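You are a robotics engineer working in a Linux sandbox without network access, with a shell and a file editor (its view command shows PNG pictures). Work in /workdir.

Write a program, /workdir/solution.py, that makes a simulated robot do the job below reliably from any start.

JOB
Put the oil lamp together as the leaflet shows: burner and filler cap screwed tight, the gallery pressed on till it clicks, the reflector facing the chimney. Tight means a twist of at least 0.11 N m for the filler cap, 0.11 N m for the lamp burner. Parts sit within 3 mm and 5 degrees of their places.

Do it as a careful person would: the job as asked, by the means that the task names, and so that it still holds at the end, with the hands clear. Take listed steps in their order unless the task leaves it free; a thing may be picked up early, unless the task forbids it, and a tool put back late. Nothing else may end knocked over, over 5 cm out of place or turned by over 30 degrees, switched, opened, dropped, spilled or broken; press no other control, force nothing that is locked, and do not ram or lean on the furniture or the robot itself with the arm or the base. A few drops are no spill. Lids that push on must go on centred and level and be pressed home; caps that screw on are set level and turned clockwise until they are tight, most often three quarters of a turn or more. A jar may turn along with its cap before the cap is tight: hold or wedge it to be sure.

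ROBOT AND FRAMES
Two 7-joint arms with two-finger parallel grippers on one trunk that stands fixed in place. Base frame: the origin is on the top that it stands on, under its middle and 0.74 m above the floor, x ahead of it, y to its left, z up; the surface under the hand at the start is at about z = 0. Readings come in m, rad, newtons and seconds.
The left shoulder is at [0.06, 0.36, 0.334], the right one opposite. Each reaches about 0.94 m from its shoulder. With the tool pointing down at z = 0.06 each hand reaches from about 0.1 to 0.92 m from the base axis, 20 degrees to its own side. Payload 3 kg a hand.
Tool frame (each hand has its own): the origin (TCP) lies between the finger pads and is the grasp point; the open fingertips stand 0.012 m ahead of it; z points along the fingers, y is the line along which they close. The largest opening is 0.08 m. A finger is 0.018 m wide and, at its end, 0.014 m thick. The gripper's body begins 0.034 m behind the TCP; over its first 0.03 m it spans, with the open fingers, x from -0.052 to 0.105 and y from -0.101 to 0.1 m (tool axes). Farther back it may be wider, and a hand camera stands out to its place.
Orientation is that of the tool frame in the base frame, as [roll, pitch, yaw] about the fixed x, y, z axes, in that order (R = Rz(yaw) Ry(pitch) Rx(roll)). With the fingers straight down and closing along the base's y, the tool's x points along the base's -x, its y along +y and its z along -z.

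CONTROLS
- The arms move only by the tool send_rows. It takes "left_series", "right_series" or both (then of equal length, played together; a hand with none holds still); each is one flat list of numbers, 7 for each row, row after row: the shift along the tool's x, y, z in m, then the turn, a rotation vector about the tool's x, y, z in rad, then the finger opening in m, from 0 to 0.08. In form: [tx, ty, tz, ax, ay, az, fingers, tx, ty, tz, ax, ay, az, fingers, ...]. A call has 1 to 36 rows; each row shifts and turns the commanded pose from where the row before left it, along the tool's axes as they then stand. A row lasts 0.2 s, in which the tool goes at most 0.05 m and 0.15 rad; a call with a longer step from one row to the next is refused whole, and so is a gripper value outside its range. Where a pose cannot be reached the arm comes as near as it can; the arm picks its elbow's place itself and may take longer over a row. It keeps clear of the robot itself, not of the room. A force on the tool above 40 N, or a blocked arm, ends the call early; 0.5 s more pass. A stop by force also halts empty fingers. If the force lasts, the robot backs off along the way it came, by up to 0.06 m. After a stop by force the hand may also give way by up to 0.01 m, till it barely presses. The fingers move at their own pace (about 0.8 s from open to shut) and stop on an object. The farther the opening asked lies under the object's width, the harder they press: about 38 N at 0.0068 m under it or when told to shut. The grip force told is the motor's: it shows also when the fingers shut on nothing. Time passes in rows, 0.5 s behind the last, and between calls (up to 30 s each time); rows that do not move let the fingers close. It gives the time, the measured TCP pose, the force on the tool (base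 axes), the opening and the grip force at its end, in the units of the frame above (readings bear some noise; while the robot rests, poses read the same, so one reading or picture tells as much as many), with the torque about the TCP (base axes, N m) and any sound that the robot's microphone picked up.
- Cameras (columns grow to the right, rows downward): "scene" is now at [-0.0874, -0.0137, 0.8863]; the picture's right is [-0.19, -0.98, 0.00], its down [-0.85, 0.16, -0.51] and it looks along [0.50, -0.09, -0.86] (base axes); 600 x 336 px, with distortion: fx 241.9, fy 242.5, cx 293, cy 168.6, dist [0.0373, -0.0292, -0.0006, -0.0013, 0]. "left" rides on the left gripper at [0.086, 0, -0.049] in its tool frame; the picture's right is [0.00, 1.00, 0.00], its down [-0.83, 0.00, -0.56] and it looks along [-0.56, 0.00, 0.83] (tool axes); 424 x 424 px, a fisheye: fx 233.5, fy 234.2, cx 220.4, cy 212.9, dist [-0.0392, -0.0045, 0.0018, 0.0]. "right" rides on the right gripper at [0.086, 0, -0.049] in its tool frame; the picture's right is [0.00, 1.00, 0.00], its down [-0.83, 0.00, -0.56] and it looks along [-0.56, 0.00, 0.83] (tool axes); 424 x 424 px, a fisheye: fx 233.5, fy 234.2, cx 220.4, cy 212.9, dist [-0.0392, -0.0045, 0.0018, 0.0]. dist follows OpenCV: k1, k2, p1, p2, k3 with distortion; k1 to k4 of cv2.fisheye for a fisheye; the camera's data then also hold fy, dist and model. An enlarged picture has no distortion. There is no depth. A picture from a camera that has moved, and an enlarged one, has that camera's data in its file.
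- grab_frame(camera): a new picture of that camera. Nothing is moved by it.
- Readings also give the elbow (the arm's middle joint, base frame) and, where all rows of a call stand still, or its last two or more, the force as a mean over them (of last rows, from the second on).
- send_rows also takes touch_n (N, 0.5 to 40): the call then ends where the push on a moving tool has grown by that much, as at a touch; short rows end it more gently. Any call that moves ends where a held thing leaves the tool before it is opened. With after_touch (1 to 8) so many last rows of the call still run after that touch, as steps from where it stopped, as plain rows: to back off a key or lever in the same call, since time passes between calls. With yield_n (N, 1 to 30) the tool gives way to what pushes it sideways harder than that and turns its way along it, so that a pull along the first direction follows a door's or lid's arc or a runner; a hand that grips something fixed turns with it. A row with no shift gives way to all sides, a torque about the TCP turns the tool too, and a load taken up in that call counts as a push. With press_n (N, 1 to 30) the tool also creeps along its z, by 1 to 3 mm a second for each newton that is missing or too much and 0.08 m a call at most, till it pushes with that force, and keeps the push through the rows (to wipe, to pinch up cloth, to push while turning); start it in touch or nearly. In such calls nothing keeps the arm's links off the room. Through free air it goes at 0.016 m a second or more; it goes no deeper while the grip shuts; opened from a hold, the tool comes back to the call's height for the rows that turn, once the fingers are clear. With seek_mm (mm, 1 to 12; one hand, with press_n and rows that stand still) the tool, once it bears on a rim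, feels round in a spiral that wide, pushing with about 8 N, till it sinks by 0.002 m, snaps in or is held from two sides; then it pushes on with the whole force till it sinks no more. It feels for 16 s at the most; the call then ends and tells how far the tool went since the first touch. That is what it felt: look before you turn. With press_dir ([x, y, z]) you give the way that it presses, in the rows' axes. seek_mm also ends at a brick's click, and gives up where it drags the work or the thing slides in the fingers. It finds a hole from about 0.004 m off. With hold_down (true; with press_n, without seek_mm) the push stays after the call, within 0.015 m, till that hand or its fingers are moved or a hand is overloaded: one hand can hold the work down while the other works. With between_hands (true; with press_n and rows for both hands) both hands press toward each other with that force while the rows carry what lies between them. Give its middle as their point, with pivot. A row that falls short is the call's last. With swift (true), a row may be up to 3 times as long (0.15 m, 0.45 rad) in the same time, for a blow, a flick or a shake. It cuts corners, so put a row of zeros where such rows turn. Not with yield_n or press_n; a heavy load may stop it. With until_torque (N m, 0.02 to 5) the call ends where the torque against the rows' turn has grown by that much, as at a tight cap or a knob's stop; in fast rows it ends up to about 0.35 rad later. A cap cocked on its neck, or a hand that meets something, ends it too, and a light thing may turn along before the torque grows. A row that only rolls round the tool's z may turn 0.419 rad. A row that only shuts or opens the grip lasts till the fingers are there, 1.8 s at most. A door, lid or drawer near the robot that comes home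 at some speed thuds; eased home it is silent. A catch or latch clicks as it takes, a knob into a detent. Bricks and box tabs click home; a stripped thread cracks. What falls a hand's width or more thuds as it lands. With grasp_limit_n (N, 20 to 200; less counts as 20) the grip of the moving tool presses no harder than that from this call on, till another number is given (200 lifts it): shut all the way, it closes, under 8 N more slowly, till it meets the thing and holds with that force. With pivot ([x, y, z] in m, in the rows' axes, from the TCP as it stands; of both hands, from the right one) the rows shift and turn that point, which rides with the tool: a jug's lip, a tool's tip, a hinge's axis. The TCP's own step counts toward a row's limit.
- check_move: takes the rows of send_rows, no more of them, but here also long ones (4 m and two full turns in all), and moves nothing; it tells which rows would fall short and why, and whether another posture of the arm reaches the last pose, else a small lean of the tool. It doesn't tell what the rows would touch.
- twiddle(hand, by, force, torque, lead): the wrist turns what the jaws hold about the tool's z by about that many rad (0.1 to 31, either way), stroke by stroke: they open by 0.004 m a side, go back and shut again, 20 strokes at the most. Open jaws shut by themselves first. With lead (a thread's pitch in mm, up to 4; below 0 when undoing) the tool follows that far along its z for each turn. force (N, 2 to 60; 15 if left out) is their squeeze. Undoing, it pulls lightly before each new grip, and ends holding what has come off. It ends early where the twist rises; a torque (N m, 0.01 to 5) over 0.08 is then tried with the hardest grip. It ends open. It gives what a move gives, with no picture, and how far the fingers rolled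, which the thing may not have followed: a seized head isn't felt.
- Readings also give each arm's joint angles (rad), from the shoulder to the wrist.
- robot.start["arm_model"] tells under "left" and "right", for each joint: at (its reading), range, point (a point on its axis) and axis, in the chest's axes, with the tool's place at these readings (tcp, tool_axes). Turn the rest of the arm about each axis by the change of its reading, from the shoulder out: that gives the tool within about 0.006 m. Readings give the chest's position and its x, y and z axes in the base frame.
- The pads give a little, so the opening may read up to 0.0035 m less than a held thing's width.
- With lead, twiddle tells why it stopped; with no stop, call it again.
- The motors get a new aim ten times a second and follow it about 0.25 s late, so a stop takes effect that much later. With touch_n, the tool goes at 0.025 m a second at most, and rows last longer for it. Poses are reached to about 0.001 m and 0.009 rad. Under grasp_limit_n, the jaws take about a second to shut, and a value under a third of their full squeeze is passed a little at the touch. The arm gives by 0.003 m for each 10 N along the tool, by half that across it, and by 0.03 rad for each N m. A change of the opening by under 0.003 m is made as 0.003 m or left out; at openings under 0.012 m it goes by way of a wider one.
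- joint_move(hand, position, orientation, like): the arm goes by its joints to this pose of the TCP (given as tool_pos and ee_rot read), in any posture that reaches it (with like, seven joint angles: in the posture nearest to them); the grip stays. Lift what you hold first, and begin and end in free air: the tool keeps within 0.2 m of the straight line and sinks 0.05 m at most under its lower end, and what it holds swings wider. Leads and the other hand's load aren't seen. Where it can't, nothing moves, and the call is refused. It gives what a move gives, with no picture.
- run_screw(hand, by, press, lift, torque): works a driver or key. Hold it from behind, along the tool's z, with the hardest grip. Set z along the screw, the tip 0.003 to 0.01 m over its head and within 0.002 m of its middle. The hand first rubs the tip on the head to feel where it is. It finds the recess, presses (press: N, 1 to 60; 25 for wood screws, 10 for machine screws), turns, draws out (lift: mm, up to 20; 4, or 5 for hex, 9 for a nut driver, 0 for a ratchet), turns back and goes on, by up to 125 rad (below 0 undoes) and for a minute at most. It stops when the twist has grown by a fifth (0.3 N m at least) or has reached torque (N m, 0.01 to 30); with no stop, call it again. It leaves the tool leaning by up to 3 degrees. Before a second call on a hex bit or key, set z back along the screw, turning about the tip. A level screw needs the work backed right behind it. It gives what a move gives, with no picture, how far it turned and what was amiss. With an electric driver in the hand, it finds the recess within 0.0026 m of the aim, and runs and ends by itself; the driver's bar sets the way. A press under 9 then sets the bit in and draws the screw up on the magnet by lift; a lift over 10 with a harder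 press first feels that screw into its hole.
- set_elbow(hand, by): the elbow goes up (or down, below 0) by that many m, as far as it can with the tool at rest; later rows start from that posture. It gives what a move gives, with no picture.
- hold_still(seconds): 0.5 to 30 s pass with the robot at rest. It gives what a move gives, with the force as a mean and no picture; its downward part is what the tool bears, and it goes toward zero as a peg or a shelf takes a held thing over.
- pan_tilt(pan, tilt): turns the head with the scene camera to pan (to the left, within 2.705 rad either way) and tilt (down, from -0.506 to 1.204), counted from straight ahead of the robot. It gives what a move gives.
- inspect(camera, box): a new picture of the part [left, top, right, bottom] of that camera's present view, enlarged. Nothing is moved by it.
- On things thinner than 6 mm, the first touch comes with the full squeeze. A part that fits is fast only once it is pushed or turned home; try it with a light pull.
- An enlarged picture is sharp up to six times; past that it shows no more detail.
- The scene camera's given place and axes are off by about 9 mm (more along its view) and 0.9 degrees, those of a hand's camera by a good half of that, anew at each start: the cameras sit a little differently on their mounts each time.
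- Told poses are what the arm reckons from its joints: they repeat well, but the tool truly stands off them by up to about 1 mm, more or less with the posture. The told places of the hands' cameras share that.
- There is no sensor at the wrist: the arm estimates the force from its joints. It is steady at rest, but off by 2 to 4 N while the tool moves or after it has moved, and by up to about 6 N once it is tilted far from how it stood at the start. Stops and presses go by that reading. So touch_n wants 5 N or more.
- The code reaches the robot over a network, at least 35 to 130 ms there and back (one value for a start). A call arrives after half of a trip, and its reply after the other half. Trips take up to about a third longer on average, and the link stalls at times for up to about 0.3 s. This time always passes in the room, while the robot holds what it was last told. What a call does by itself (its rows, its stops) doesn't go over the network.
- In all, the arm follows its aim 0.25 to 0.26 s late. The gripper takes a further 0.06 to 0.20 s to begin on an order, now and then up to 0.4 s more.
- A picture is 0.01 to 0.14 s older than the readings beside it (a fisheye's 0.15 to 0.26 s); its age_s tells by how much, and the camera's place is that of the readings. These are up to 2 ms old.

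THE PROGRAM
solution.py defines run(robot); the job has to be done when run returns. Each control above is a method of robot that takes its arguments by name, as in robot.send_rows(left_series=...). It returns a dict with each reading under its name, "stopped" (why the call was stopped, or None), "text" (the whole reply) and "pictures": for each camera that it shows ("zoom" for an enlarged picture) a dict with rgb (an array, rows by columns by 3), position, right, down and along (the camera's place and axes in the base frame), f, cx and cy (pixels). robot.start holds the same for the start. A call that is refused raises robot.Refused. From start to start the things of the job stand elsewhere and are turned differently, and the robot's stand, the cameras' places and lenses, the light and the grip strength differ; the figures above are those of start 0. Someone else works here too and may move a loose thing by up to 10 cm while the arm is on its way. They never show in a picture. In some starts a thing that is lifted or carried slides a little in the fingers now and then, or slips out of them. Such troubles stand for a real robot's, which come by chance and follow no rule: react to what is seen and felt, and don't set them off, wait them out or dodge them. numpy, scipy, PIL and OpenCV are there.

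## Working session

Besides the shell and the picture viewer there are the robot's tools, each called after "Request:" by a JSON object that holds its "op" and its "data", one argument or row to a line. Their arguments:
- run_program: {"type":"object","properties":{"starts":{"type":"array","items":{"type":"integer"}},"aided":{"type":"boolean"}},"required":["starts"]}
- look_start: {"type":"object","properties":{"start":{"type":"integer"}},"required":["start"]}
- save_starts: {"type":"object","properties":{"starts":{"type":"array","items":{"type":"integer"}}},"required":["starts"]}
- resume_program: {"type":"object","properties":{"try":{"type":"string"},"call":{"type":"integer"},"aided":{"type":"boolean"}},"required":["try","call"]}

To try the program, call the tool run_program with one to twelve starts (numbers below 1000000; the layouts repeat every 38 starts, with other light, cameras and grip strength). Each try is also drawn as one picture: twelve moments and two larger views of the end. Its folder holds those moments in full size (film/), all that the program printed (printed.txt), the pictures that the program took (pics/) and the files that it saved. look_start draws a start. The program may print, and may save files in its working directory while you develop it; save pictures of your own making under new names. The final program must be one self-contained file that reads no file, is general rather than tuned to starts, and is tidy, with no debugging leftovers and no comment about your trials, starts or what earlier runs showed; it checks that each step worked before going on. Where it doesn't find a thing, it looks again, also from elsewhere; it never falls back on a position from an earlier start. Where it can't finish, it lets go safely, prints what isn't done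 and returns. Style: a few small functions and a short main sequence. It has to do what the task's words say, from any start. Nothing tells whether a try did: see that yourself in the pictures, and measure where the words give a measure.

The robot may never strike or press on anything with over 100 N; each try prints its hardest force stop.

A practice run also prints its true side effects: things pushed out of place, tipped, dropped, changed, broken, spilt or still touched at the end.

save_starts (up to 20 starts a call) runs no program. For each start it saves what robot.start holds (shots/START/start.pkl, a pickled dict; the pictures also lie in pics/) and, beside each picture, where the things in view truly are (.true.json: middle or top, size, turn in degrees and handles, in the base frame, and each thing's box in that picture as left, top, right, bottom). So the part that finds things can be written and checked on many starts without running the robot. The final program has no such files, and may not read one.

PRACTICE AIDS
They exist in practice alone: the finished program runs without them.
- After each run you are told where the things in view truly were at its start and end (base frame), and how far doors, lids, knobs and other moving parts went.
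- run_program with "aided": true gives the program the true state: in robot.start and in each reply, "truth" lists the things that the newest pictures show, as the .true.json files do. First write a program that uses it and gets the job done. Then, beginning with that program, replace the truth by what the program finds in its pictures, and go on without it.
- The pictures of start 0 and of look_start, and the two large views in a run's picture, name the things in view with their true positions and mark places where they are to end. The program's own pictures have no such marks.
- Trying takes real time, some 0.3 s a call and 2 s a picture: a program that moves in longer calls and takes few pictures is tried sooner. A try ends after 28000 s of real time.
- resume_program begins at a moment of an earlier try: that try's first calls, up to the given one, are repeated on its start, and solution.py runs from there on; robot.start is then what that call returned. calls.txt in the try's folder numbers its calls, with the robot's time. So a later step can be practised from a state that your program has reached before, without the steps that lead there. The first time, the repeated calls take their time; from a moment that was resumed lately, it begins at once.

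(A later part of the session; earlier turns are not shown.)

```bash
cd /workdir && ls && wc -l src/*.py && cat src/a_head.py src/b_shapes.py src/c_fit.py
```

```text
alltruth.txt
dev
pics
runs
shots
solution.py
src
src_v1
src_v2
start0
   80 src/a_head.py
  179 src/b_shapes.py
  185 src/c_fit.py
  114 src/d_arm.py
   48 src/e_parts.py
  121 src/f_robot.py
  173 src/g_cell.py
  160 src/h_look.py
  136 src/i_find.py
  259 src/j_job.py
 1455 total
"""Put the oil lamp together as its leaflet shows.

Lengths are in millimetres and angles in radians; a pose is a 4 x 4 matrix in the base frame.
Things are found by colour and then measured by fitting the edges of their shapes to pictures.
"""
from contextlib import suppress
from copy import copy
from dataclasses import dataclass
from functools import cached_property
from itertools import islice, product

import cv2
import numpy as np
from numpy.linalg import inv, norm
from scipy.ndimage import gaussian_filter1d, map_coordinates
from scipy.sparse.csgraph import dijkstra
from scipy.spatial import ConvexHull
from scipy.spatial.distance import cdist
from scipy.spatial.transform import Rotation


class Trouble(Exception):
    """A step did not go as meant."""


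# ---------------------------------------------------------------- poses

UP = np.array([0, 0, 1.0])


def pose(shift=(0, 0, 0), turn=(0, 0, 0)):
    """Pose, or stack of poses, from a shift and a rotation vector."""
    shift, turn = np.broadcast_arrays(np.asarray(shift, float), np.asarray(turn, float))
    result = np.tile(np.eye(4), shift.shape[:-1] + (1, 1))
    matrices = Rotation.from_rotvec(turn.reshape(-1, 3).copy()).as_matrix()
    result[..., :3, :3] = matrices.reshape(shift.shape + (3,))
    result[..., :3, 3] = shift
    return result


def spin(axis, angle):
    """Turn about the x, y or z axis."""
    return pose(turn=np.multiply.outer(angle, np.eye(3)["xyz".index(axis)]))


def raised(frame, height):
    return pose(height * UP) @ frame


def moved(frame, points):
    return points @ frame[..., :3, :3].swapaxes(-1, -2) + frame[..., None, :3, 3]


def nudged(start, pivot, change):
    """`start` after a shift and turn (six numbers) given in the frame `pivot`."""
    return pivot @ pose(change[..., :3], change[..., 3:]) @ inv(pivot) @ start


def rotation_vector(frame):
    return Rotation.from_matrix(frame[:3, :3]).as_rotvec()


def heading(frame):
    return np.arctan2(frame[1, 0], frame[0, 0])


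def close(a, b, distance, angle):
    return norm((a - b)[:3, 3]) < distance and norm(rotation_vector(inv(a) @ b)) < angle


def along_polyline(corners, step):
    """Evenly spread points on a polyline, and its direction at each."""
    points, directions = [], []
    for a, b in zip(corners[:-1], corners[1:]):
        count = int(np.ceil(norm(b - a) / step))
        points.append(a + np.outer((np.arange(count) + 0.5) / count, b - a))
        directions.append(np.tile((b - a) / norm(b - a), (count, 1)))
    return np.vstack(points), np.vstack(directions)


# ---------------------------------------------------------------- shapes

class Solid:
    """A flat outline (counter-clockwise) that is swept into a body and stands at `place`."""

    def __init__(self, outline, colour, place=np.eye(4)):
        self.outline = np.array([*outline, outline[0]], float)
        self.colour, self.place = colour, place
        self.corner = self.outline.min(0) - 1
        self.cell = np.ptp(self.outline, axis=0).max() / 800
        cells = ((self.outline - self.corner) / self.cell).round().astype(np.int32)
        mask = cv2.fillPoly(np.zeros(cells.max(0)[::-1] + 3, np.uint8), [cells], 1)
        self.mask = cv2.erode(mask, np.ones((3, 3), np.uint8)) > 0

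    @cached_property
    def skin(self):
        """Points on its surface, in the frame of the shape that it belongs to."""
        return moved(self.place, self.surface(np.clip(np.ptp(self.outline, axis=0).max() / 12, 5, 15)))

    def in_outline(self, u, v):
        rows = np.clip((v - self.corner[1]) / self.cell + 0.5, 0, self.mask.shape[0] - 1)
        columns = np.clip((u - self.corner[0]) / self.cell + 0.5, 0, self.mask.shape[1] - 1)
        return self.mask[rows.astype(int), columns.astype(int)]


class Turned(Solid):
    """An outline (r, z) turned about z. `rims` are the circles (r, z) that show as edges."""

    def __init__(self, outline, colour, rims=(), place=np.eye(4)):
        super().__init__(outline, colour, place)
        self.rims = rims

    def contains(self, points):
        return self.in_outline(np.hypot(points[..., 0], points[..., 1]) + self.cell * 2, points[..., 2])

    @staticmethod
    def circle(radius, height, step):
        angle = np.linspace(0, 2 * np.pi, int(2 * np.pi * radius / step) + 6, endpoint=False)
        cos, sin = np.cos(angle), np.sin(angle)
        return np.c_[radius * cos, radius * sin, height + 0 * cos], np.c_[-sin, cos, 0 * cos]

    def surface(self, step):
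        rings = np.vstack([self.outline, along_polyline(self.outline, step)[0]])
        return np.vstack([self.circle(r, z, step)[0] for r, z in rings])

    def edges(self, eye, step):
        """Points and directions of the rims and of the outline as seen from `eye`."""
        found = [self.circle(r, z, step) for r, z in self.rims]
        sides = np.diff(self.outline, axis=0)[:, ::-1] * (1, -1)
        for corner, *normals in zip(self.outline[1:], sides, np.roll(sides, -1, axis=0)):
            if corner[0] > 0 and all(norm(corner - rim) > 0.5 for rim in self.rims):
                points, directions = self.circle(*corner, step)
                facing = np.c_[points[:, :2] @ eye[:2] / corner[0] - corner[0], eye[2] - points[:, 2]] @ np.transpose(normals)
                found.append((points[facing.prod(1) < 0], directions[facing.prod(1) < 0]))
        (r, z), (dr, dz) = (a.T for a in along_polyline(self.outline, step))
        cosine = (r + dr / np.maximum(dz, 1e-6) * (eye[2] - z)) / np.hypot(*eye[:2])
        grazed = (abs(cosine) < 1) & (dz > 0.1)
        r, z, dr, dz, cosine = (a[grazed] for a in (r, z, dr, dz, cosine))
        for side in (-1, 1):
            angle = np.arctan2(eye[1], eye[0]) + side * np.arccos(cosine)
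            cos, sin = np.cos(angle), np.sin(angle)
            found.append((np.c_[r * cos, r * sin, z], np.c_[dr * cos, dr * sin, dz]))
        return found


class Prism(Solid):
    """An outline (x, z) drawn out along y from `front` to `back`."""

    def __init__(self, outline, front, back, colour, place=np.eye(4)):
        super().__init__(outline, colour, place)
        self.front, self.back = front, back

    def contains(self, points):
        x, y, z = np.moveaxis(points, -1, 0)
        return self.in_outline(x, z) & (y > self.front + 0.1) & (y < self.back - 0.1)

    def surface(self, step):
        ring = np.vstack([self.outline, along_polyline(self.outline, step)[0]])
        layers = np.linspace(self.front, self.back, int((self.back - self.front) / step) + 2)
        return np.vstack([np.insert(ring, 1, y, axis=1) for y in layers])

    def edges(self, eye, step):
        ends = [np.insert(self.outline, 1, y, axis=1) for y in (self.front, self.back)]
        lines = ends + [np.array(pair) for pair in zip(ends[0][1:], ends[1][1:])]
        return [along_polyline(line, step) for line in lines]


def box(x, y, z, colour, place=np.eye(4)):
    return Prism([(x[0], z[0]), (x[1], z[0]), (x[1], z[1]), (x[0], z[1])], *y, colour, place)


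class Shape:
    """A thing made of solids."""

    def __init__(self, *solids):
        self.solids = solids

    def plus(self, other, place):
        """This shape with another one fixed to it."""
        added = [copy(solid) for solid in other.solids]
        for solid in added:
            solid.skin, solid.place = moved(place, solid.skin), place @ solid.place
        return Shape(*self.solids, *added)

    @cached_property
    def surface(self):
        return np.vstack([solid.skin for solid in self.solids])

    @cached_property
    def bounds(self):
        """Lowest and highest corner of each solid."""
        return [(solid.skin.min(0), solid.skin.max(0)) for solid in self.solids]

    @cached_property
    def middle(self):
        return (self.surface.min(0) + self.surface.max(0)) / 2

    @cached_property
    def radius(self):
        return norm(self.surface - self.middle, axis=1).max()

    def hides(self, points):
        """Which of the points lie inside opaque material."""
        inside = np.zeros(points.shape[:-1], bool)
        near = norm(points - self.middle, axis=-1) < self.radius + 1
        for solid in self.solids:
            if solid.colour != "glass":
                inside[near] |= solid.contains(moved(inv(solid.place), points[near]))
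        return inside

    def edges(self, eye, step):
        found = [(moved(s.place, points), directions @ s.place[:3, :3].T) for s in self.solids
                 for points, directions in s.edges(moved(inv(s.place), eye)[0], step)]
        return [np.vstack(column) for column in zip(*found)]


NECK = pose((57.9, 0, 0))
SLOT = pose((0, 86.6, 0))
FONT = Shape(
    Turned([(0, 0), (78, 0), (79.7, 3), (79.6, 50.2), (79, 53.6), (77.7, 55.4), (74, 56.8), (0, 62)], "red"),
    Turned([(10.3, 60), (16.45, 60), (16.45, 77.3), (10.3, 77.6)], "brass", [(16.45, 77.3), (10.3, 77.6)]),
    Turned([(4.05, 60), (5.9, 60), (5.9, 111.8), (4.05, 111.8)], "brass", [(5.65, 111.8), (4.05, 111.8)]),
    Turned([(7.8, 56), (11.4, 56), (11.4, 77.3), (7.8, 77.6)], "brass", [(11.4, 77.3), (7.8, 77.6)], NECK),
    Prism([(-16, -7.5), (16, -7.5), (16, 6.9), (12.1, 6.9), (12.1, -3.5), (-12.1, -3.5), (-12.1, 6.9), (-16, 6.9)],
          -51.6, -6, "brass", SLOT @ spin("x", -np.pi / 2)),
    box((-16, 16), (3.5, 6.9), (6, 51.6), "brass", SLOT),
    Turned([(0, 80), (1.4, 80), (1.4, 103.5), (7.4, 103.5), (7.4, 107.4), (0, 107.4)], "brass",
           [(7.4, 103.5), (7.4, 107.4)], spin("z", 3.578) @ pose((0, 0, 44)) @ spin("y", np.pi / 2)))
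SIEVE = Shape(Turned(
    [(0, 0), (5.4, 0), (7.4, 3), (7.4, 13), (10.75, 13), (10.75, 22), (6.95, 22), (6.95, 13.5), (0, 13.5)],
    "steel", [(5.4, 0), (10.75, 13), (10.75, 22), (6.95, 22)]))
CAP = Shape(Turned(
    [(12.2, 0), (15.87, 0), (15.87, 23.9), (12, 25.4), (0, 26), (0, 22), (12.2, 22)],
    "brass", [(12.2, 0), (15.87, 0), (15.87, 22), (15.87, 23.9)]))
WICK = Shape(
    Turned([(6.45, 0), (8.4, 0), (9.55, 1.5), (9.55, 67), (6.45, 67)], "brass", [(6.45, 0), (8.4, 0)]),
    Turned([(6.45, 67), (9.62, 67), (9.62, 82), (6.45, 82)], "steel", [(9.62, 66.8), (9.42, 82), (6.45, 82)]))
BURNER = Shape(Turned(
    [(17, 0), (22.85, 0), (22.85, 26), (15.9, 26), (15.9, 44), (10.35, 44), (10.35, 16), (17, 16)],
    "brass", [(17, 0), (22.85, 0), (22.85, 16), (22.8, 26), (15.9, 26), (15.85, 44), (10.35, 44)]))
SPREADER = Shape(Turned(
    [(0, 0), (2.1, 0), (3.55, 2), (3.55, 14), (9, 14), (9, 27), (6.5, 28), (0, 28)],
    "brass", [(2.1, 0), (9, 14), (9, 27)]))
GALLERY = Shape(Turned(
    [(16.4, 0), (29.07, 0), (29.07, 14.4), (27, 14.4), (25, 10), (25, 5), (16.4, 5)],
    "steel", [(16.4, 0), (29.07, 0), (29.07, 5), (29.07, 14.4), (16.4, 5)]))
CHIMNEY = Shape(Turned(
    [(0, 0), (24.5, 0), (24.5, 24), (34.4, 55), (34.4, 68.5), (21, 118), (21, 150), (0, 150)],
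    "glass", [(24.5, 0), (21, 150), (18.85, 150)]))
DISC = pose((0, -4.6, 135))
REFLECTOR = Shape(
    Prism([(-8, 0), (8, 0), (11, 4.5), (11, 152), (-11, 152), (-11, 4.5)], -2.5, 2.5, "brass"),
    Prism([(50 * np.cos(a), 50 * np.sin(a)) for a in np.arange(16) * np.pi / 8], -2.1, 2.1, "mirror", DISC))
BLOCK = Shape(box((-45, 45), (-35, 35), (0, 36), "wood"))
RACK = Shape(box((-95, 95), (-30, 30), (0, 16), "wood"))
POST = Shape(box((-65, 72), (-28, 28), (0, 97), "robot"))
LEAFLET = Shape(Prism([(-96, 0), (96, 0), (57, 265)], -210, 210, "paper"))


# ---------------------------------------------------------------- fitting shapes to pictures

def camera_pose(picture):
    axes = np.c_[picture["right"], picture["down"], picture["along"]]
    return pose(1000 * np.array(picture["position"]), Rotation.from_matrix(axes).as_rotvec())


def view_of(picture, correction=np.eye(4), screens=()):
    centre = np.array([picture["cx"], picture["cy"]])
    return View(picture["rgb"], picture["f"], centre, camera_pose(picture) @ correction, screens)


class View:
    """A picture without distortion. `screens` are the (shape, pose) pairs that may hide things in it."""

    def __init__(self, rgb, focal, centre, place, screens=()):
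        self.rgb, self.focal, self.centre, self.pose, self.screens = rgb, focal, centre, place, list(screens)
        self.size = np.array(rgb.shape[1::-1])

    @property
    def eye(self):
        return self.pose[:3, 3]

    def reduced(self, scale):
        """The same view with fewer pixels."""
        if scale >= 1:
            return self
        rgb = cv2.resize(self.rgb, None, fx=scale, fy=scale, interpolation=cv2.INTER_AREA)
        return View(rgb, self.focal * scale, (self.centre + 0.5) * scale - 0.5, self.pose, self.screens)

    def around(self, pixels, margin):
        """The part of the view that holds these pixels."""
        low, high = (pixels.min(0) - margin).clip(0).astype(int), (pixels.max(0) + margin).astype(int)
        return View(self.rgb[low[1]:high[1], low[0]:high[0]], self.focal, self.centre - low, self.pose, self.screens)

    def project(self, points):
        local = (points - self.eye) @ self.pose[:3, :3]
        return self.centre + self.focal * local[..., :2] / np.maximum(local[..., 2:], 1)

    def covers(self, pixels):
        return ((pixels > 3) & (pixels < self.size - 4)).all(-1)

    def on_level(self, pixel, height):
        """The point at that height that shows at this pixel."""
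        ray = self.pose[:3, :3] @ np.r_[(pixel - self.centre) / self.focal, 1]
        return self.eye + ray * (height - self.eye[2]) / ray[2]

    def pixel_size(self, points):
        return np.median((points - self.eye) @ self.pose[:3, 2]) / self.focal

    def sees(self, points, shape, place):
        """Which of these points of a placed shape are in the picture and not hidden."""
        rays = self.eye - points
        length = norm(rays, axis=1, keepdims=True)
        steps = 0.5 + np.linspace(0, 1, 90) ** 2 * np.minimum(length - 25, 200)
        samples = points[:, None] + steps[..., None] * (rays / length)[:, None]
        seen = self.covers(self.project(points))
        for screen, where in [(shape, place)] + [s for s in self.screens if s[0] is not shape]:
            seen[seen] = ~screen.hides(moved(inv(where), samples[seen])).any(1)
        return seen

    def edges(self, shape, place, spacing=4):
        """The visible edge points of a placed shape (in its own frame) and their normals in the picture."""
        step = spacing * self.pixel_size(moved(place, shape.middle))
        points, directions = shape.edges(moved(inv(place), self.eye)[0], step)
        seen = self.sees(moved(place, points), shape, place)
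        points, directions = points[seen], directions[seen]
        tangents = self.project(moved(place, points + 0.1 * directions)) - self.project(moved(place, points))
        return points, tangents[:, ::-1] * (1, -1) / (norm(tangents, axis=1, keepdims=True) + 1e-9)

    @cached_property
    def strengths(self):
        """Edge strength for each of 12 directions of the normal."""
        smooth = cv2.GaussianBlur(np.sqrt(self.rgb.astype(np.float32) + 4), (0, 0), 1.0)
        gx, gy = (cv2.Sobel(smooth, cv2.CV_32F, *order) / 8 for order in ((1, 0), (0, 1)))
        xx, xy, yy = (gx * gx).sum(2), (gx * gy).sum(2), (gy * gy).sum(2)
        across = np.sqrt(np.abs([xx * c * c + 2 * xy * c * s + yy * s * s for c, s in
                                 ((np.cos(a), np.sin(a)) for a in np.arange(12) * np.pi / 12)], dtype=np.float32))
        return np.maximum(across - np.roll(across, 6, axis=0), 0)

    @cached_property
    def support(self):
        """From 0 to 1: how well an edge is borne out at or next to each pixel."""
        return np.array([cv2.GaussianBlur(s * s / (s * s + 0.12 ** 2), (0, 0), 1.0) for s in self.strengths])

    @staticmethod
    def direction_index(normals):
        return np.round(np.arctan2(normals[:, 1], normals[:, 0]) * 12 / np.pi).astype(int) % 12

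    def score(self, points, normals, places):
        """Mean support of the edges, for each of a stack of poses."""
        pixels = self.project(moved(places, points))
        u, v = np.moveaxis(np.clip(pixels + 0.5, 0, self.size - 1).astype(int), -1, 0)
        return (self.support[self.direction_index(normals), v, u] * self.covers(pixels)).sum(-1) / max(len(points), 20)

    def match(self, shape, place, reach):
        """Pair the shape's edge points with the picture's nearest strong edges."""
        points, normals = self.edges(shape, place)
        unit = max(0.6, 0.15 / self.pixel_size(moved(place, shape.middle)))
        offsets = np.linspace(-reach, reach, 61) * unit
        probes = self.project(moved(place, points))[:, None] + offsets[:, None] * normals[:, None]
        layers = np.broadcast_to(self.direction_index(normals)[:, None], probes.shape[:2])
        profile = map_coordinates(self.strengths, [layers, probes[..., 1], probes[..., 0]], order=1)
        profile = gaussian_filter1d(profile, 15 / (reach * unit), axis=1, mode="nearest")
        peaks = (profile[:, 1:-1] > profile[:, :-2]) & (profile[:, 1:-1] >= profile[:, 2:])
        merit = peaks * profile[:, 1:-1] * np.exp(-(offsets[1:-1] / (reach * unit)) ** 2)
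        best, strength = merit.argmax(1) + 1, merit.max(1, initial=0)
        weights = strength ** 2 / (strength ** 2 + 0.1 ** 2) / unit
        return points, probes[np.arange(len(points)), best], normals * weights[:, None]

    def misfit(self, matches, place):
        points, pixels, normals = matches
        return ((self.project(moved(place, points)) - pixels) * normals).sum(1)


def robust_solve(misfits, spread, change, rounds=3):
    """Least squares that discounts stray edges; `spread` is each unknown's expected size."""
    steps = np.diag(spread)[spread > 0]
    for _ in range(rounds):
        misfit = misfits(change)
        slopes = np.array([misfits(change + 1e-3 * step) - misfit for step in steps]) * 1e3
        weighted = slopes * 0.1 / (1 + misfit ** 2)
        pull = weighted @ misfit + change[spread > 0] / spread[spread > 0]
        change = change - np.linalg.solve(weighted @ slopes.T + np.eye(len(steps)), pull) @ steps
    return change


def search(view, shape, guess, span, pivot=None, tries=15000):
    """The best-supported pose on ever finer grids that reach `span` (shift, turn) around the guess."""
    pivot, span = guess if pivot is None else pivot, np.array(span, float)
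    while True:
        points, normals = view.edges(shape, guess, 8)
        if len(points) < 10:
            return guess
        pixels = view.project(moved(nudged(guess, pivot, 1e-3 * np.eye(7, 6)), points))
        reach = 1000 * span * norm(pixels[:6] - pixels[6], axis=2).mean(1)
        step = max(2.0, (np.prod(2 * reach[reach > 0]) / tries) ** (1 / (reach > 0).sum()))
        counts = np.ceil(reach / step).astype(int)
        places = nudged(guess, pivot, np.array(list(product(*map(np.linspace, -span, span, 2 * counts + 1)))))
        coarse = view.reduced(2 / step)
        scores = np.concatenate([coarse.score(points, normals, part) for part in np.array_split(places, 10)])
        best = places[scores.argmax()]
        if step == 2:
            return best
        guess, pivot, span = best, best @ inv(guess) @ pivot, span * np.minimum(1.5 / np.maximum(counts, 1), 0.7)


def refine(views, shape, guess, spread, pivot=None, start=None):
    """The pose near the guess whose edges lie best on the pictures' edges."""
    pivot = guess if pivot is None else pivot
    offset = np.eye(4) if start is None else inv(pivot) @ start @ inv(guess) @ pivot
    change, spread = np.r_[offset[:3, 3], rotation_vector(offset)], np.array(spread, float)
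    for reach in (6, 4, 3, 2.5):
        matches = [view.match(shape, nudged(guess, pivot, change), reach) for view in views]

        def misfits(x):
            place = nudged(guess, pivot, x)
            return np.concatenate([view.misfit(m, place) for view, m in zip(views, matches)])
        change = robust_solve(misfits, spread, change)
    return nudged(guess, pivot, change)


def agreement(view, shape, place):
    return float(view.score(*view.edges(shape, place), place))


def calibrate(views, shape, places):
    """The camera's offset from its told place, and the shape's pose, from views around it.

    `places` are the poses that fit each view alone."""
    spread, change = np.array([6, 6, 6, 0.015, 0.015, 0.015, 15, 15, 0.3, 0, 0, 0.1]), np.zeros(12)
    anchor, told = pose((*places[0][:2, 3], 0), (0, 0, heading(places[0]))), [view.pose for view in views]

    def misfits(x):
        for view, camera in zip(views, told):
            view.pose = camera @ pose(x[:3], x[3:6])
        return np.concatenate([view.misfit(m, anchor @ pose(x[6:9], x[9:])) for view, m in zip(views, matches)])
    for rounds in (12, 4, 4):
        matches = [view.match(shape, place, 2.5) for view, place in zip(views, places)]
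        change = robust_solve(misfits, spread, change, rounds)
        misfits(change)
        places = [anchor @ pose(change[6:9], change[9:])] * len(views)
    return pose(change[:3], change[3:6]), places[0]
```

```bash
cd /workdir && cat src/d_arm.py src/e_parts.py src/f_robot.py
```

```text
# ---------------------------------------------------------------- the arms' geometry

SHOULDER = np.array([60.0, -360.0, 334.0])
LIMITS = np.array([(-2.86, 2.86), (-1.72, 1.72), (-2.86, 2.86), (0.11, 3.03), (-2.86, 2.86), (-0.57, 3.12),
                   (-3.64, 2.07)])
EASY = np.array([0.4, 0.2, 0, 2.0, 0, 0.9, -0.6])
DOWN = spin("y", np.pi)
CAMERA = pose((86, 0, -48.7)) @ spin("y", -0.5974) @ spin("z", np.pi / 2)


def mirrored(frame, side):
    """The left arm (side 1) is the right one (side -1) in a mirror."""
    mirror = np.diag([1, -side, 1, 1])
    return mirror @ frame @ mirror


def link_frames(joints, side):
    """Frames of the upper arm, the forearm, the wrist and the tool."""
    q = np.moveaxis(joints, -1, 0)
    upper = pose(SHOULDER) @ spin("z", q[0]) @ spin("y", q[1]) @ spin("z", q[2])
    fore = upper @ pose((82.5, 0, 316)) @ spin("y", q[3])
    wrist = fore @ pose((-82.5, 0, 384)) @ spin("z", q[4]) @ spin("y", q[5])
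    tool = wrist @ pose((-88, 0, 207)) @ spin("z", q[6])
    return mirrored(np.stack([upper, fore, wrist, tool]), side)


def postures(tool, side):
    """Joint angles that put the tool at this pose, for a range of angles of the last joint."""
    tool = mirrored(tool, side)
    x, y, _ = moved(inv(tool), SHOULDER)[0]
    q7 = (np.linspace(0, 2 * np.pi, 200, endpoint=False) - np.arctan2(y, x) + 4) % (2 * np.pi) - 4
    q7, branch = (a.ravel() for a in np.meshgrid(q7, (-1, 1)))
    wrist = tool @ spin("z", -q7) @ pose((88, 0, -207))
    reach = wrist[:, :3, 3] - SHOULDER
    upper, fore = np.hypot(82.5, 316), np.hypot(82.5, 384)
    with np.errstate(invalid="ignore"):
        bend = np.arccos(((reach ** 2).sum(1) - upper ** 2 - fore ** 2) / (2 * upper * fore))
        q4 = bend + np.arctan2(82.5, 316) + np.arctan2(82.5, 384)
        a, b = 82.5 * np.cos(q4) - 316 * np.sin(q4) - 82.5, 82.5 * np.sin(q4) + 316 * np.cos(q4) + 384
        x, y, z = np.einsum("nji,nj->in", wrist[:, :3, :3], reach)
        q5 = np.arctan2(-y / a, branch * np.sqrt(1 - (y / a) ** 2))
    q6 = (np.arctan2(a * np.cos(q5), b) - np.arctan2(x, z) + 1) % (2 * np.pi) - 1
    q4, q5, q6, q7, wrist = (v[np.isfinite(q6)] for v in (q4, q5, q6, q7, wrist))
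    ball = wrist @ spin("y", -q6) @ spin("z", -q5) @ spin("y", -q4)
    found = np.vstack([np.c_[np.arctan2(s * ball[:, 1, 2], s * ball[:, 0, 2]), s * np.arccos(ball[:, 2, 2].clip(-1, 1)),
                             np.arctan2(s * ball[:, 2, 1], -s * ball[:, 2, 0]), q4, q5, q6, q7] for s in (-1, 1)])
    return found[((found > LIMITS[:, 0]) & (found < LIMITS[:, 1])).all(1)]


def strain(joints):
    """How awkward a posture is: twisted, or near the joints' limits."""
    room = np.minimum(joints - LIMITS[:, 0], LIMITS[:, 1] - joints)
    return (joints - EASY) ** 2 @ (0.05, 0.02, 0.3, 0.02, 0.3, 0.02, 0.03) + (3 * np.exp(-room / 0.1)).sum(-1)


def nearest_posture(tool, side, like=None):
    """The easiest posture for this pose, near `like` if that is given; None if out of reach."""
    found = postures(tool, side)
    if len(found):
        return found[np.argmin(strain(found) + (0 if like is None else 3 * ((found - like) ** 2).sum(1)))]


# ---------------------------------------------------------------- keeping clear

UPPER, FORE, WRIST, TOOL = range(4)
ARM_BOXES = [
    (UPPER, (0, 0, 230), (82, 0, 316), 70), (FORE, (0, -35, 0), (0, 35, 0), 70), (FORE, (-82, 0, 60), (-82, 0, 384), 62),
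    (WRIST, (0, -65, 0), (0, 65, 0), 58), (WRIST, (-88, 0, -35), (-88, 0, 60), 52),
    (TOOL, (-32, -101, -105), (32, 101, -34), 0), (TOOL, (-54, -20, -100), (112, 20, -39), 0)]
FIXTURES = [
    ((-65, 0, 0), (23, 0, 0), 46), ((-65, 0, 55), (23, 0, 55), 46), ((-10, 0, 90), (-90, 0, 900), 32),
    *[((60, y, 0), (60, y, 334), 72) for y in (-360, 360)], *[((-60, y, 0), (50, y, 0), 100) for y in (-360, 360)]]


def finger_boxes(narrow, wide):
    """Rounded boxes (link, low corner, high corner, radius) that hold the fingers between two openings."""
    return [(TOOL, (-x, min(ys), z[0]), (x, max(ys), z[1]), 0)
            for x, thick, z in ((9, 15, (-8, 12)), (11, 27, (-34, -8))) for sign in (-1, 1)
            for ys in [(sign * narrow / 2, sign * (wide / 2 + thick))]]


def balls(points, radius=0):
    return np.c_[points, np.full(len(points), radius)]


def rod(a, b, radius):
    return balls(np.linspace(a, b, int(norm(np.subtract(a, b)) / 25) + 2), radius)


def arm_balls(joints, side):
    frames = link_frames(joints, side)
    hand = [(TOOL, (0, -70, -60), (0, 70, -60), 55), (TOOL, (-20, 0, -70), (85, 0, -70), 45),
            (TOOL, (0, -40, -15), (0, 40, -15), 32), (UPPER, (0, 0, 0), (0, 0, 230), 65)]
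    shoulder = mirrored(pose(SHOULDER) @ spin("z", joints[0]), side)
    return np.vstack([rod(*moved(frames[link], np.array([a, b])), r) for link, a, b, r in ARM_BOXES[:5] + hand]
                     + [rod(*moved(shoulder, np.array([(0, 0, z), (0, y, 0)])), 58) for y in (-75, 75) for z in (-130, 130)]
                     + [rod(shoulder[:3, 3] * (1, 1, 0), shoulder[:3, 3], 65)])


def gap(frames, boxes, obstacles):
    """Least distance of the boxes from the obstacles (x, y, z, radius), the table and the walls, per posture."""
    gaps = np.full(frames.shape[1], 50.0)
    for link, low, high, radius in boxes:
        frame = frames[link] if np.isscalar(link) else frames[TOOL] @ link
        middle, half = np.add(high, low) / 2, np.subtract(high, low) / 2
        centres, axes = moved(frame, middle[None])[:, 0], frame[:, :3, :3]
        (x, y, z), (dx, dy, dz) = centres.T, (abs(axes) @ half + radius).T
        gaps = np.min([gaps, z - dz, 745 - x - dx, 775 - abs(y) - dy], axis=0)
        posture, near = np.nonzero(cdist(centres, obstacles[:, :3]) < obstacles[:, 3] + norm(half) + radius + 50)
        local = np.einsum("ni,nij->nj", obstacles[near, :3] - centres[posture], axes[posture])
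        np.minimum.at(gaps, posture, norm(np.maximum(abs(local) - half, 0), axis=1) - obstacles[near, 3] - radius)
    return gaps


# ---------------------------------------------------------------- the parts

@dataclass(eq=False)
class Part:
    """`seat` is its place on the font, which it nears from `entry` above; it stands up to `rest` higher until it
    is fastened. The fingers take it where it is `width` wide and stay above its height `floor`. With the part
    `lookout` over the mouth, the hand's camera sees both."""
    name: str
    shape: Shape
    seat: np.ndarray
    entry: float
    width: float
    floor: float
    fastening: str = ""
    rest: float = 0
    lookout: float = 35

    def tilts(self):
        """How far the tool may lean about the line between the pads, each with what speaks against it."""
        if self.shape is REFLECTOR:
            return [(-0.9, 0), (-1.05, 0), (-0.75, 0.2), (-1.2, 0.8), (0.9, 1.2), (0.75, 1.2), (1.05, 2), (1.2, 3)]
        return [(0, 0), (0.3, 2.5), (0.6, 3.5), (0.8, 4.5), (0.95, 5), (1.1, 6)]

    def grips(self, tilt):
        """Poses of the tool in the part's frame, leaning to either side."""
        if self.shape is REFLECTOR:
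            return DISC @ spin("z", np.array([0, np.pi])) @ spin("y", tilt) @ pose((0, 0, 41)) @ DOWN
        leans = spin("y", np.unique([-tilt, tilt]))
        return raised(leans, self.floor + 9 * (np.cos(tilt) + np.sin(tilt))) @ pose((0, 0, 3)) @ DOWN

    def turns(self):
        """The turns about its axis that leave it looking the same."""
        return spin("z", np.zeros(1) if self.shape is REFLECTOR else np.arange(48) * np.pi / 24)


ROUND = (SIEVE, CAP, WICK, BURNER, SPREADER, GALLERY, CHIMNEY)
HOLDERS = {REFLECTOR: (BLOCK, pose((0, 0, 4))), WICK: (RACK, pose((-70, 0, 4)))}
PARTS = [
    Part("filler sieve", SIEVE, raised(NECK, 64.6), 13, 22, 14),
    Part("filler cap", CAP, raised(NECK, 65.6), 21, 32, 12, "screw", 6),
    Part("wick", WICK, pose((0, 0, 30)), 82, 19, 64),
    Part("burner", BURNER, pose((0, 0, 62.6)), 50, 32, 30, "screw", 6.5),
    Part("flame spreader", SPREADER, pose((0, 0, 98)), 14, 18, 15.5),
    Part("gallery", GALLERY, pose((0, 0, 88.6)), 38, 58, 2.5, "click", 4),
    Part("chimney", CHIMNEY, pose((0, 0, 93.6)), 33, 42, 126),
    Part("reflector", REFLECTOR, raised(SLOT, 18), 34, 4.4, 0, rest=6, lookout=12)]


# ---------------------------------------------------------------- driving an arm

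class Arm:
    """One arm with its gripper and camera.

    `grip` is the pose of the `held` part in the tool's frame, and `origin` the place that it was taken from."""

    def __init__(self, robot, name, side):
        self.robot, self.name, self.side = robot, name, side
        self.lens = robot.start["pictures"][name]
        self.correction = np.eye(4)
        self.held = self.grip = self.origin = None
        self.opening, self.heard, self.failures = 80, "", []
        self.bias, self.looks = np.zeros(3), 0
        self.read(robot.start)

    def read(self, reply):
        position, angles, self.joints, width = (
            np.array(reply[f"{self.name}_{key}"]) for key in ("tool_pos", "ee_rot", "joint angles", "width"))
        self.force, self.torque = np.array(reply[self.name + '_wrist_force']), np.array(reply[self.name + '_ft_torque'])  # DBG
        self.told = 1000 * position
        self.tool = pose(self.told + self.bias, Rotation.from_euler("xyz", angles).as_rotvec())
        self.width, self.stopped, self.settled = 1000 * width, reply.get("stopped"), False
        self.heard += str(reply.get("heard") or "")
        note(self, reply)  # DBG
        if self.held is not None and self.width < self.held.width / 2:
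            self.held = None
            raise Trouble("it has slipped from the fingers")

    def boxes(self):
        """The arm, its fingers and what they hold, as rounded boxes."""
        load = [] if self.held is None else [(self.grip, *corners, 0) for corners in self.held.shape.bounds]
        return ARM_BOXES + finger_boxes(self.width, self.width) + load

    def doubt(self, joints):
        """What speaks against postures because the arm failed to reach ones like them."""
        return sum(4 * np.exp(-((joints - failed) ** 2).sum(-1)) for failed in self.failures)

    def series(self, poses):
        """Rows that lead to each pose in turn from where the tool stands."""
        steps = [inv(a) @ b for a, b in zip([self.tool, *poses], poses)]
        rows = [(*step[:3, 3] / 1000, *rotation_vector(step), self.opening / 1000) for step in steps]
        return {f"{self.name}_series": np.ravel(rows).tolist()}

    def reaches(self, goal):
        return "no clear posture" not in self.robot.check_move(**self.series([goal]))["text"]

    def follow(self, poses, **options):
        """Go through the poses. True if the tool came to the last one without being stopped."""
        self.read(self.robot.send_rows(**self.series(poses), **options))
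        arrived = not self.stopped and "press_n" not in options and close(self.tool, poses[-1], 3, 0.03)
        if arrived:
            self.tool = poses[-1]
        return arrived

    def glide(self, goal, step=25, **options):
        """Go straight to a nearby pose."""
        shift, turn = goal[:3, 3] - self.tool[:3, 3], rotation_vector(inv(self.tool) @ goal)
        shares = np.linspace(0, 1, min(int(max(norm(shift) / step, norm(turn) / 0.12)), 35) + 2)[1:, None]
        return self.follow(pose(shares * shift) @ self.tool @ pose(turn=shares * turn), **options)

    def rise_to(self, level, step=12):
        self.glide(raised(self.tool, max(1, level - self.tool[2, 3])), step)

    def swing(self, goal, halvings=4):
        """Go to a posture by the joints, in shorter stages where the robot declines a long one."""
        path = link_frames(np.linspace(self.joints, goal, 9), self.side)[TOOL]
        tips, tool, done = path[:, :3, 3], path[-1], False
        bulge = norm(tips - np.linspace(tips[0], tips[-1], 9), axis=1).max()
        if bulge < 130 and tips[:, 2].min() > tips[[0, -1], 2].min() - 30:
            with suppress(self.robot.Refused):
                self.read(self.robot.joint_move(
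                    hand=self.name, position=(tool[:3, 3] / 1000).tolist(), like=goal.tolist(),
                    orientation=Rotation.from_matrix(tool[:3, :3]).as_euler("xyz").tolist()))
                done = True
            if not done: print('  REFUSED', self.name, goal, tool[:3, 3])  # DBG
        if not done and halvings and abs(goal - self.joints).max() > 0.3:
            self.swing((self.joints + goal) / 2, halvings - 1)
            self.swing(goal, halvings - 1)
        elif not done:
            self.glide(tool)
        if self.stopped or not close(self.tool, tool, 8, 0.15):
            self.failures.append(goal)
            raise Trouble(self.stopped or "the arm does not get there")

    def roll(self, angle, **options):
        """Turn about the tool's own axis."""
        self.follow(self.tool @ spin("z", np.linspace(0, angle, int(abs(angle) / 0.4) + 2)[1:]), **options)

    def press_down(self, force, rows, **options):
        self.follow([self.tool] * rows, press_n=force, press_dir=(-self.tool[2, :3]).tolist(), **options)

    def set_fingers(self, opening, **options):
        self.opening = min(opening, 80)
        self.follow([self.tool], **options)

    def let_go(self):
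        self.held, width = None, self.held.width
        self.set_fingers(width + 8)

    def look(self, points, margin, screens=()):
        """An enlarged view of these points and a margin around them."""
        if not self.settled:
            self.read(self.robot.hold_still(seconds=0.5))
        local = moved(inv(self.tool @ CAMERA @ self.correction), np.atleast_2d(points))
        aside = norm(local[:, :2], axis=1) + 1e-9
        angle = np.arctan2(aside, local[:, 2])
        scale = self.lens["f"] * angle * (1 + self.lens["dist"][0] * angle ** 2 + self.lens["dist"][1] * angle ** 4)
        pixels = local[:, :2] * (scale / aside)[:, None] + (self.lens["cx"], self.lens["cy"])
        limit = len(self.lens["rgb"])
        half = np.clip(np.ptp(pixels, axis=0).max() / 2 + margin * self.lens["f"] / norm(local, axis=1).mean(), 32, limit / 2)
        middle = np.clip((pixels.min(0) + pixels.max(0)) / 2, half, limit - half)
        box_ = np.r_[middle - half, middle + half].round().astype(int).tolist()
        picture = self.robot.inspect(camera=self.name, box=box_)["pictures"]["zoom"]
        self.tool, self.settled, self.looks = camera_pose(picture) @ inv(CAMERA), True, self.looks + 1
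        self.bias += (self.tool[:3, 3] - self.told - self.bias) / self.looks
        fingers = Shape(*[box(*zip(low, high), "black") for _, low, high, _ in finger_boxes(self.width, self.width)])
        load = [] if self.held is None else [(self.held.shape, self.tool @ self.grip)]
        return view_of(picture, self.correction, [*screens, *load, (fingers, self.tool)])
```

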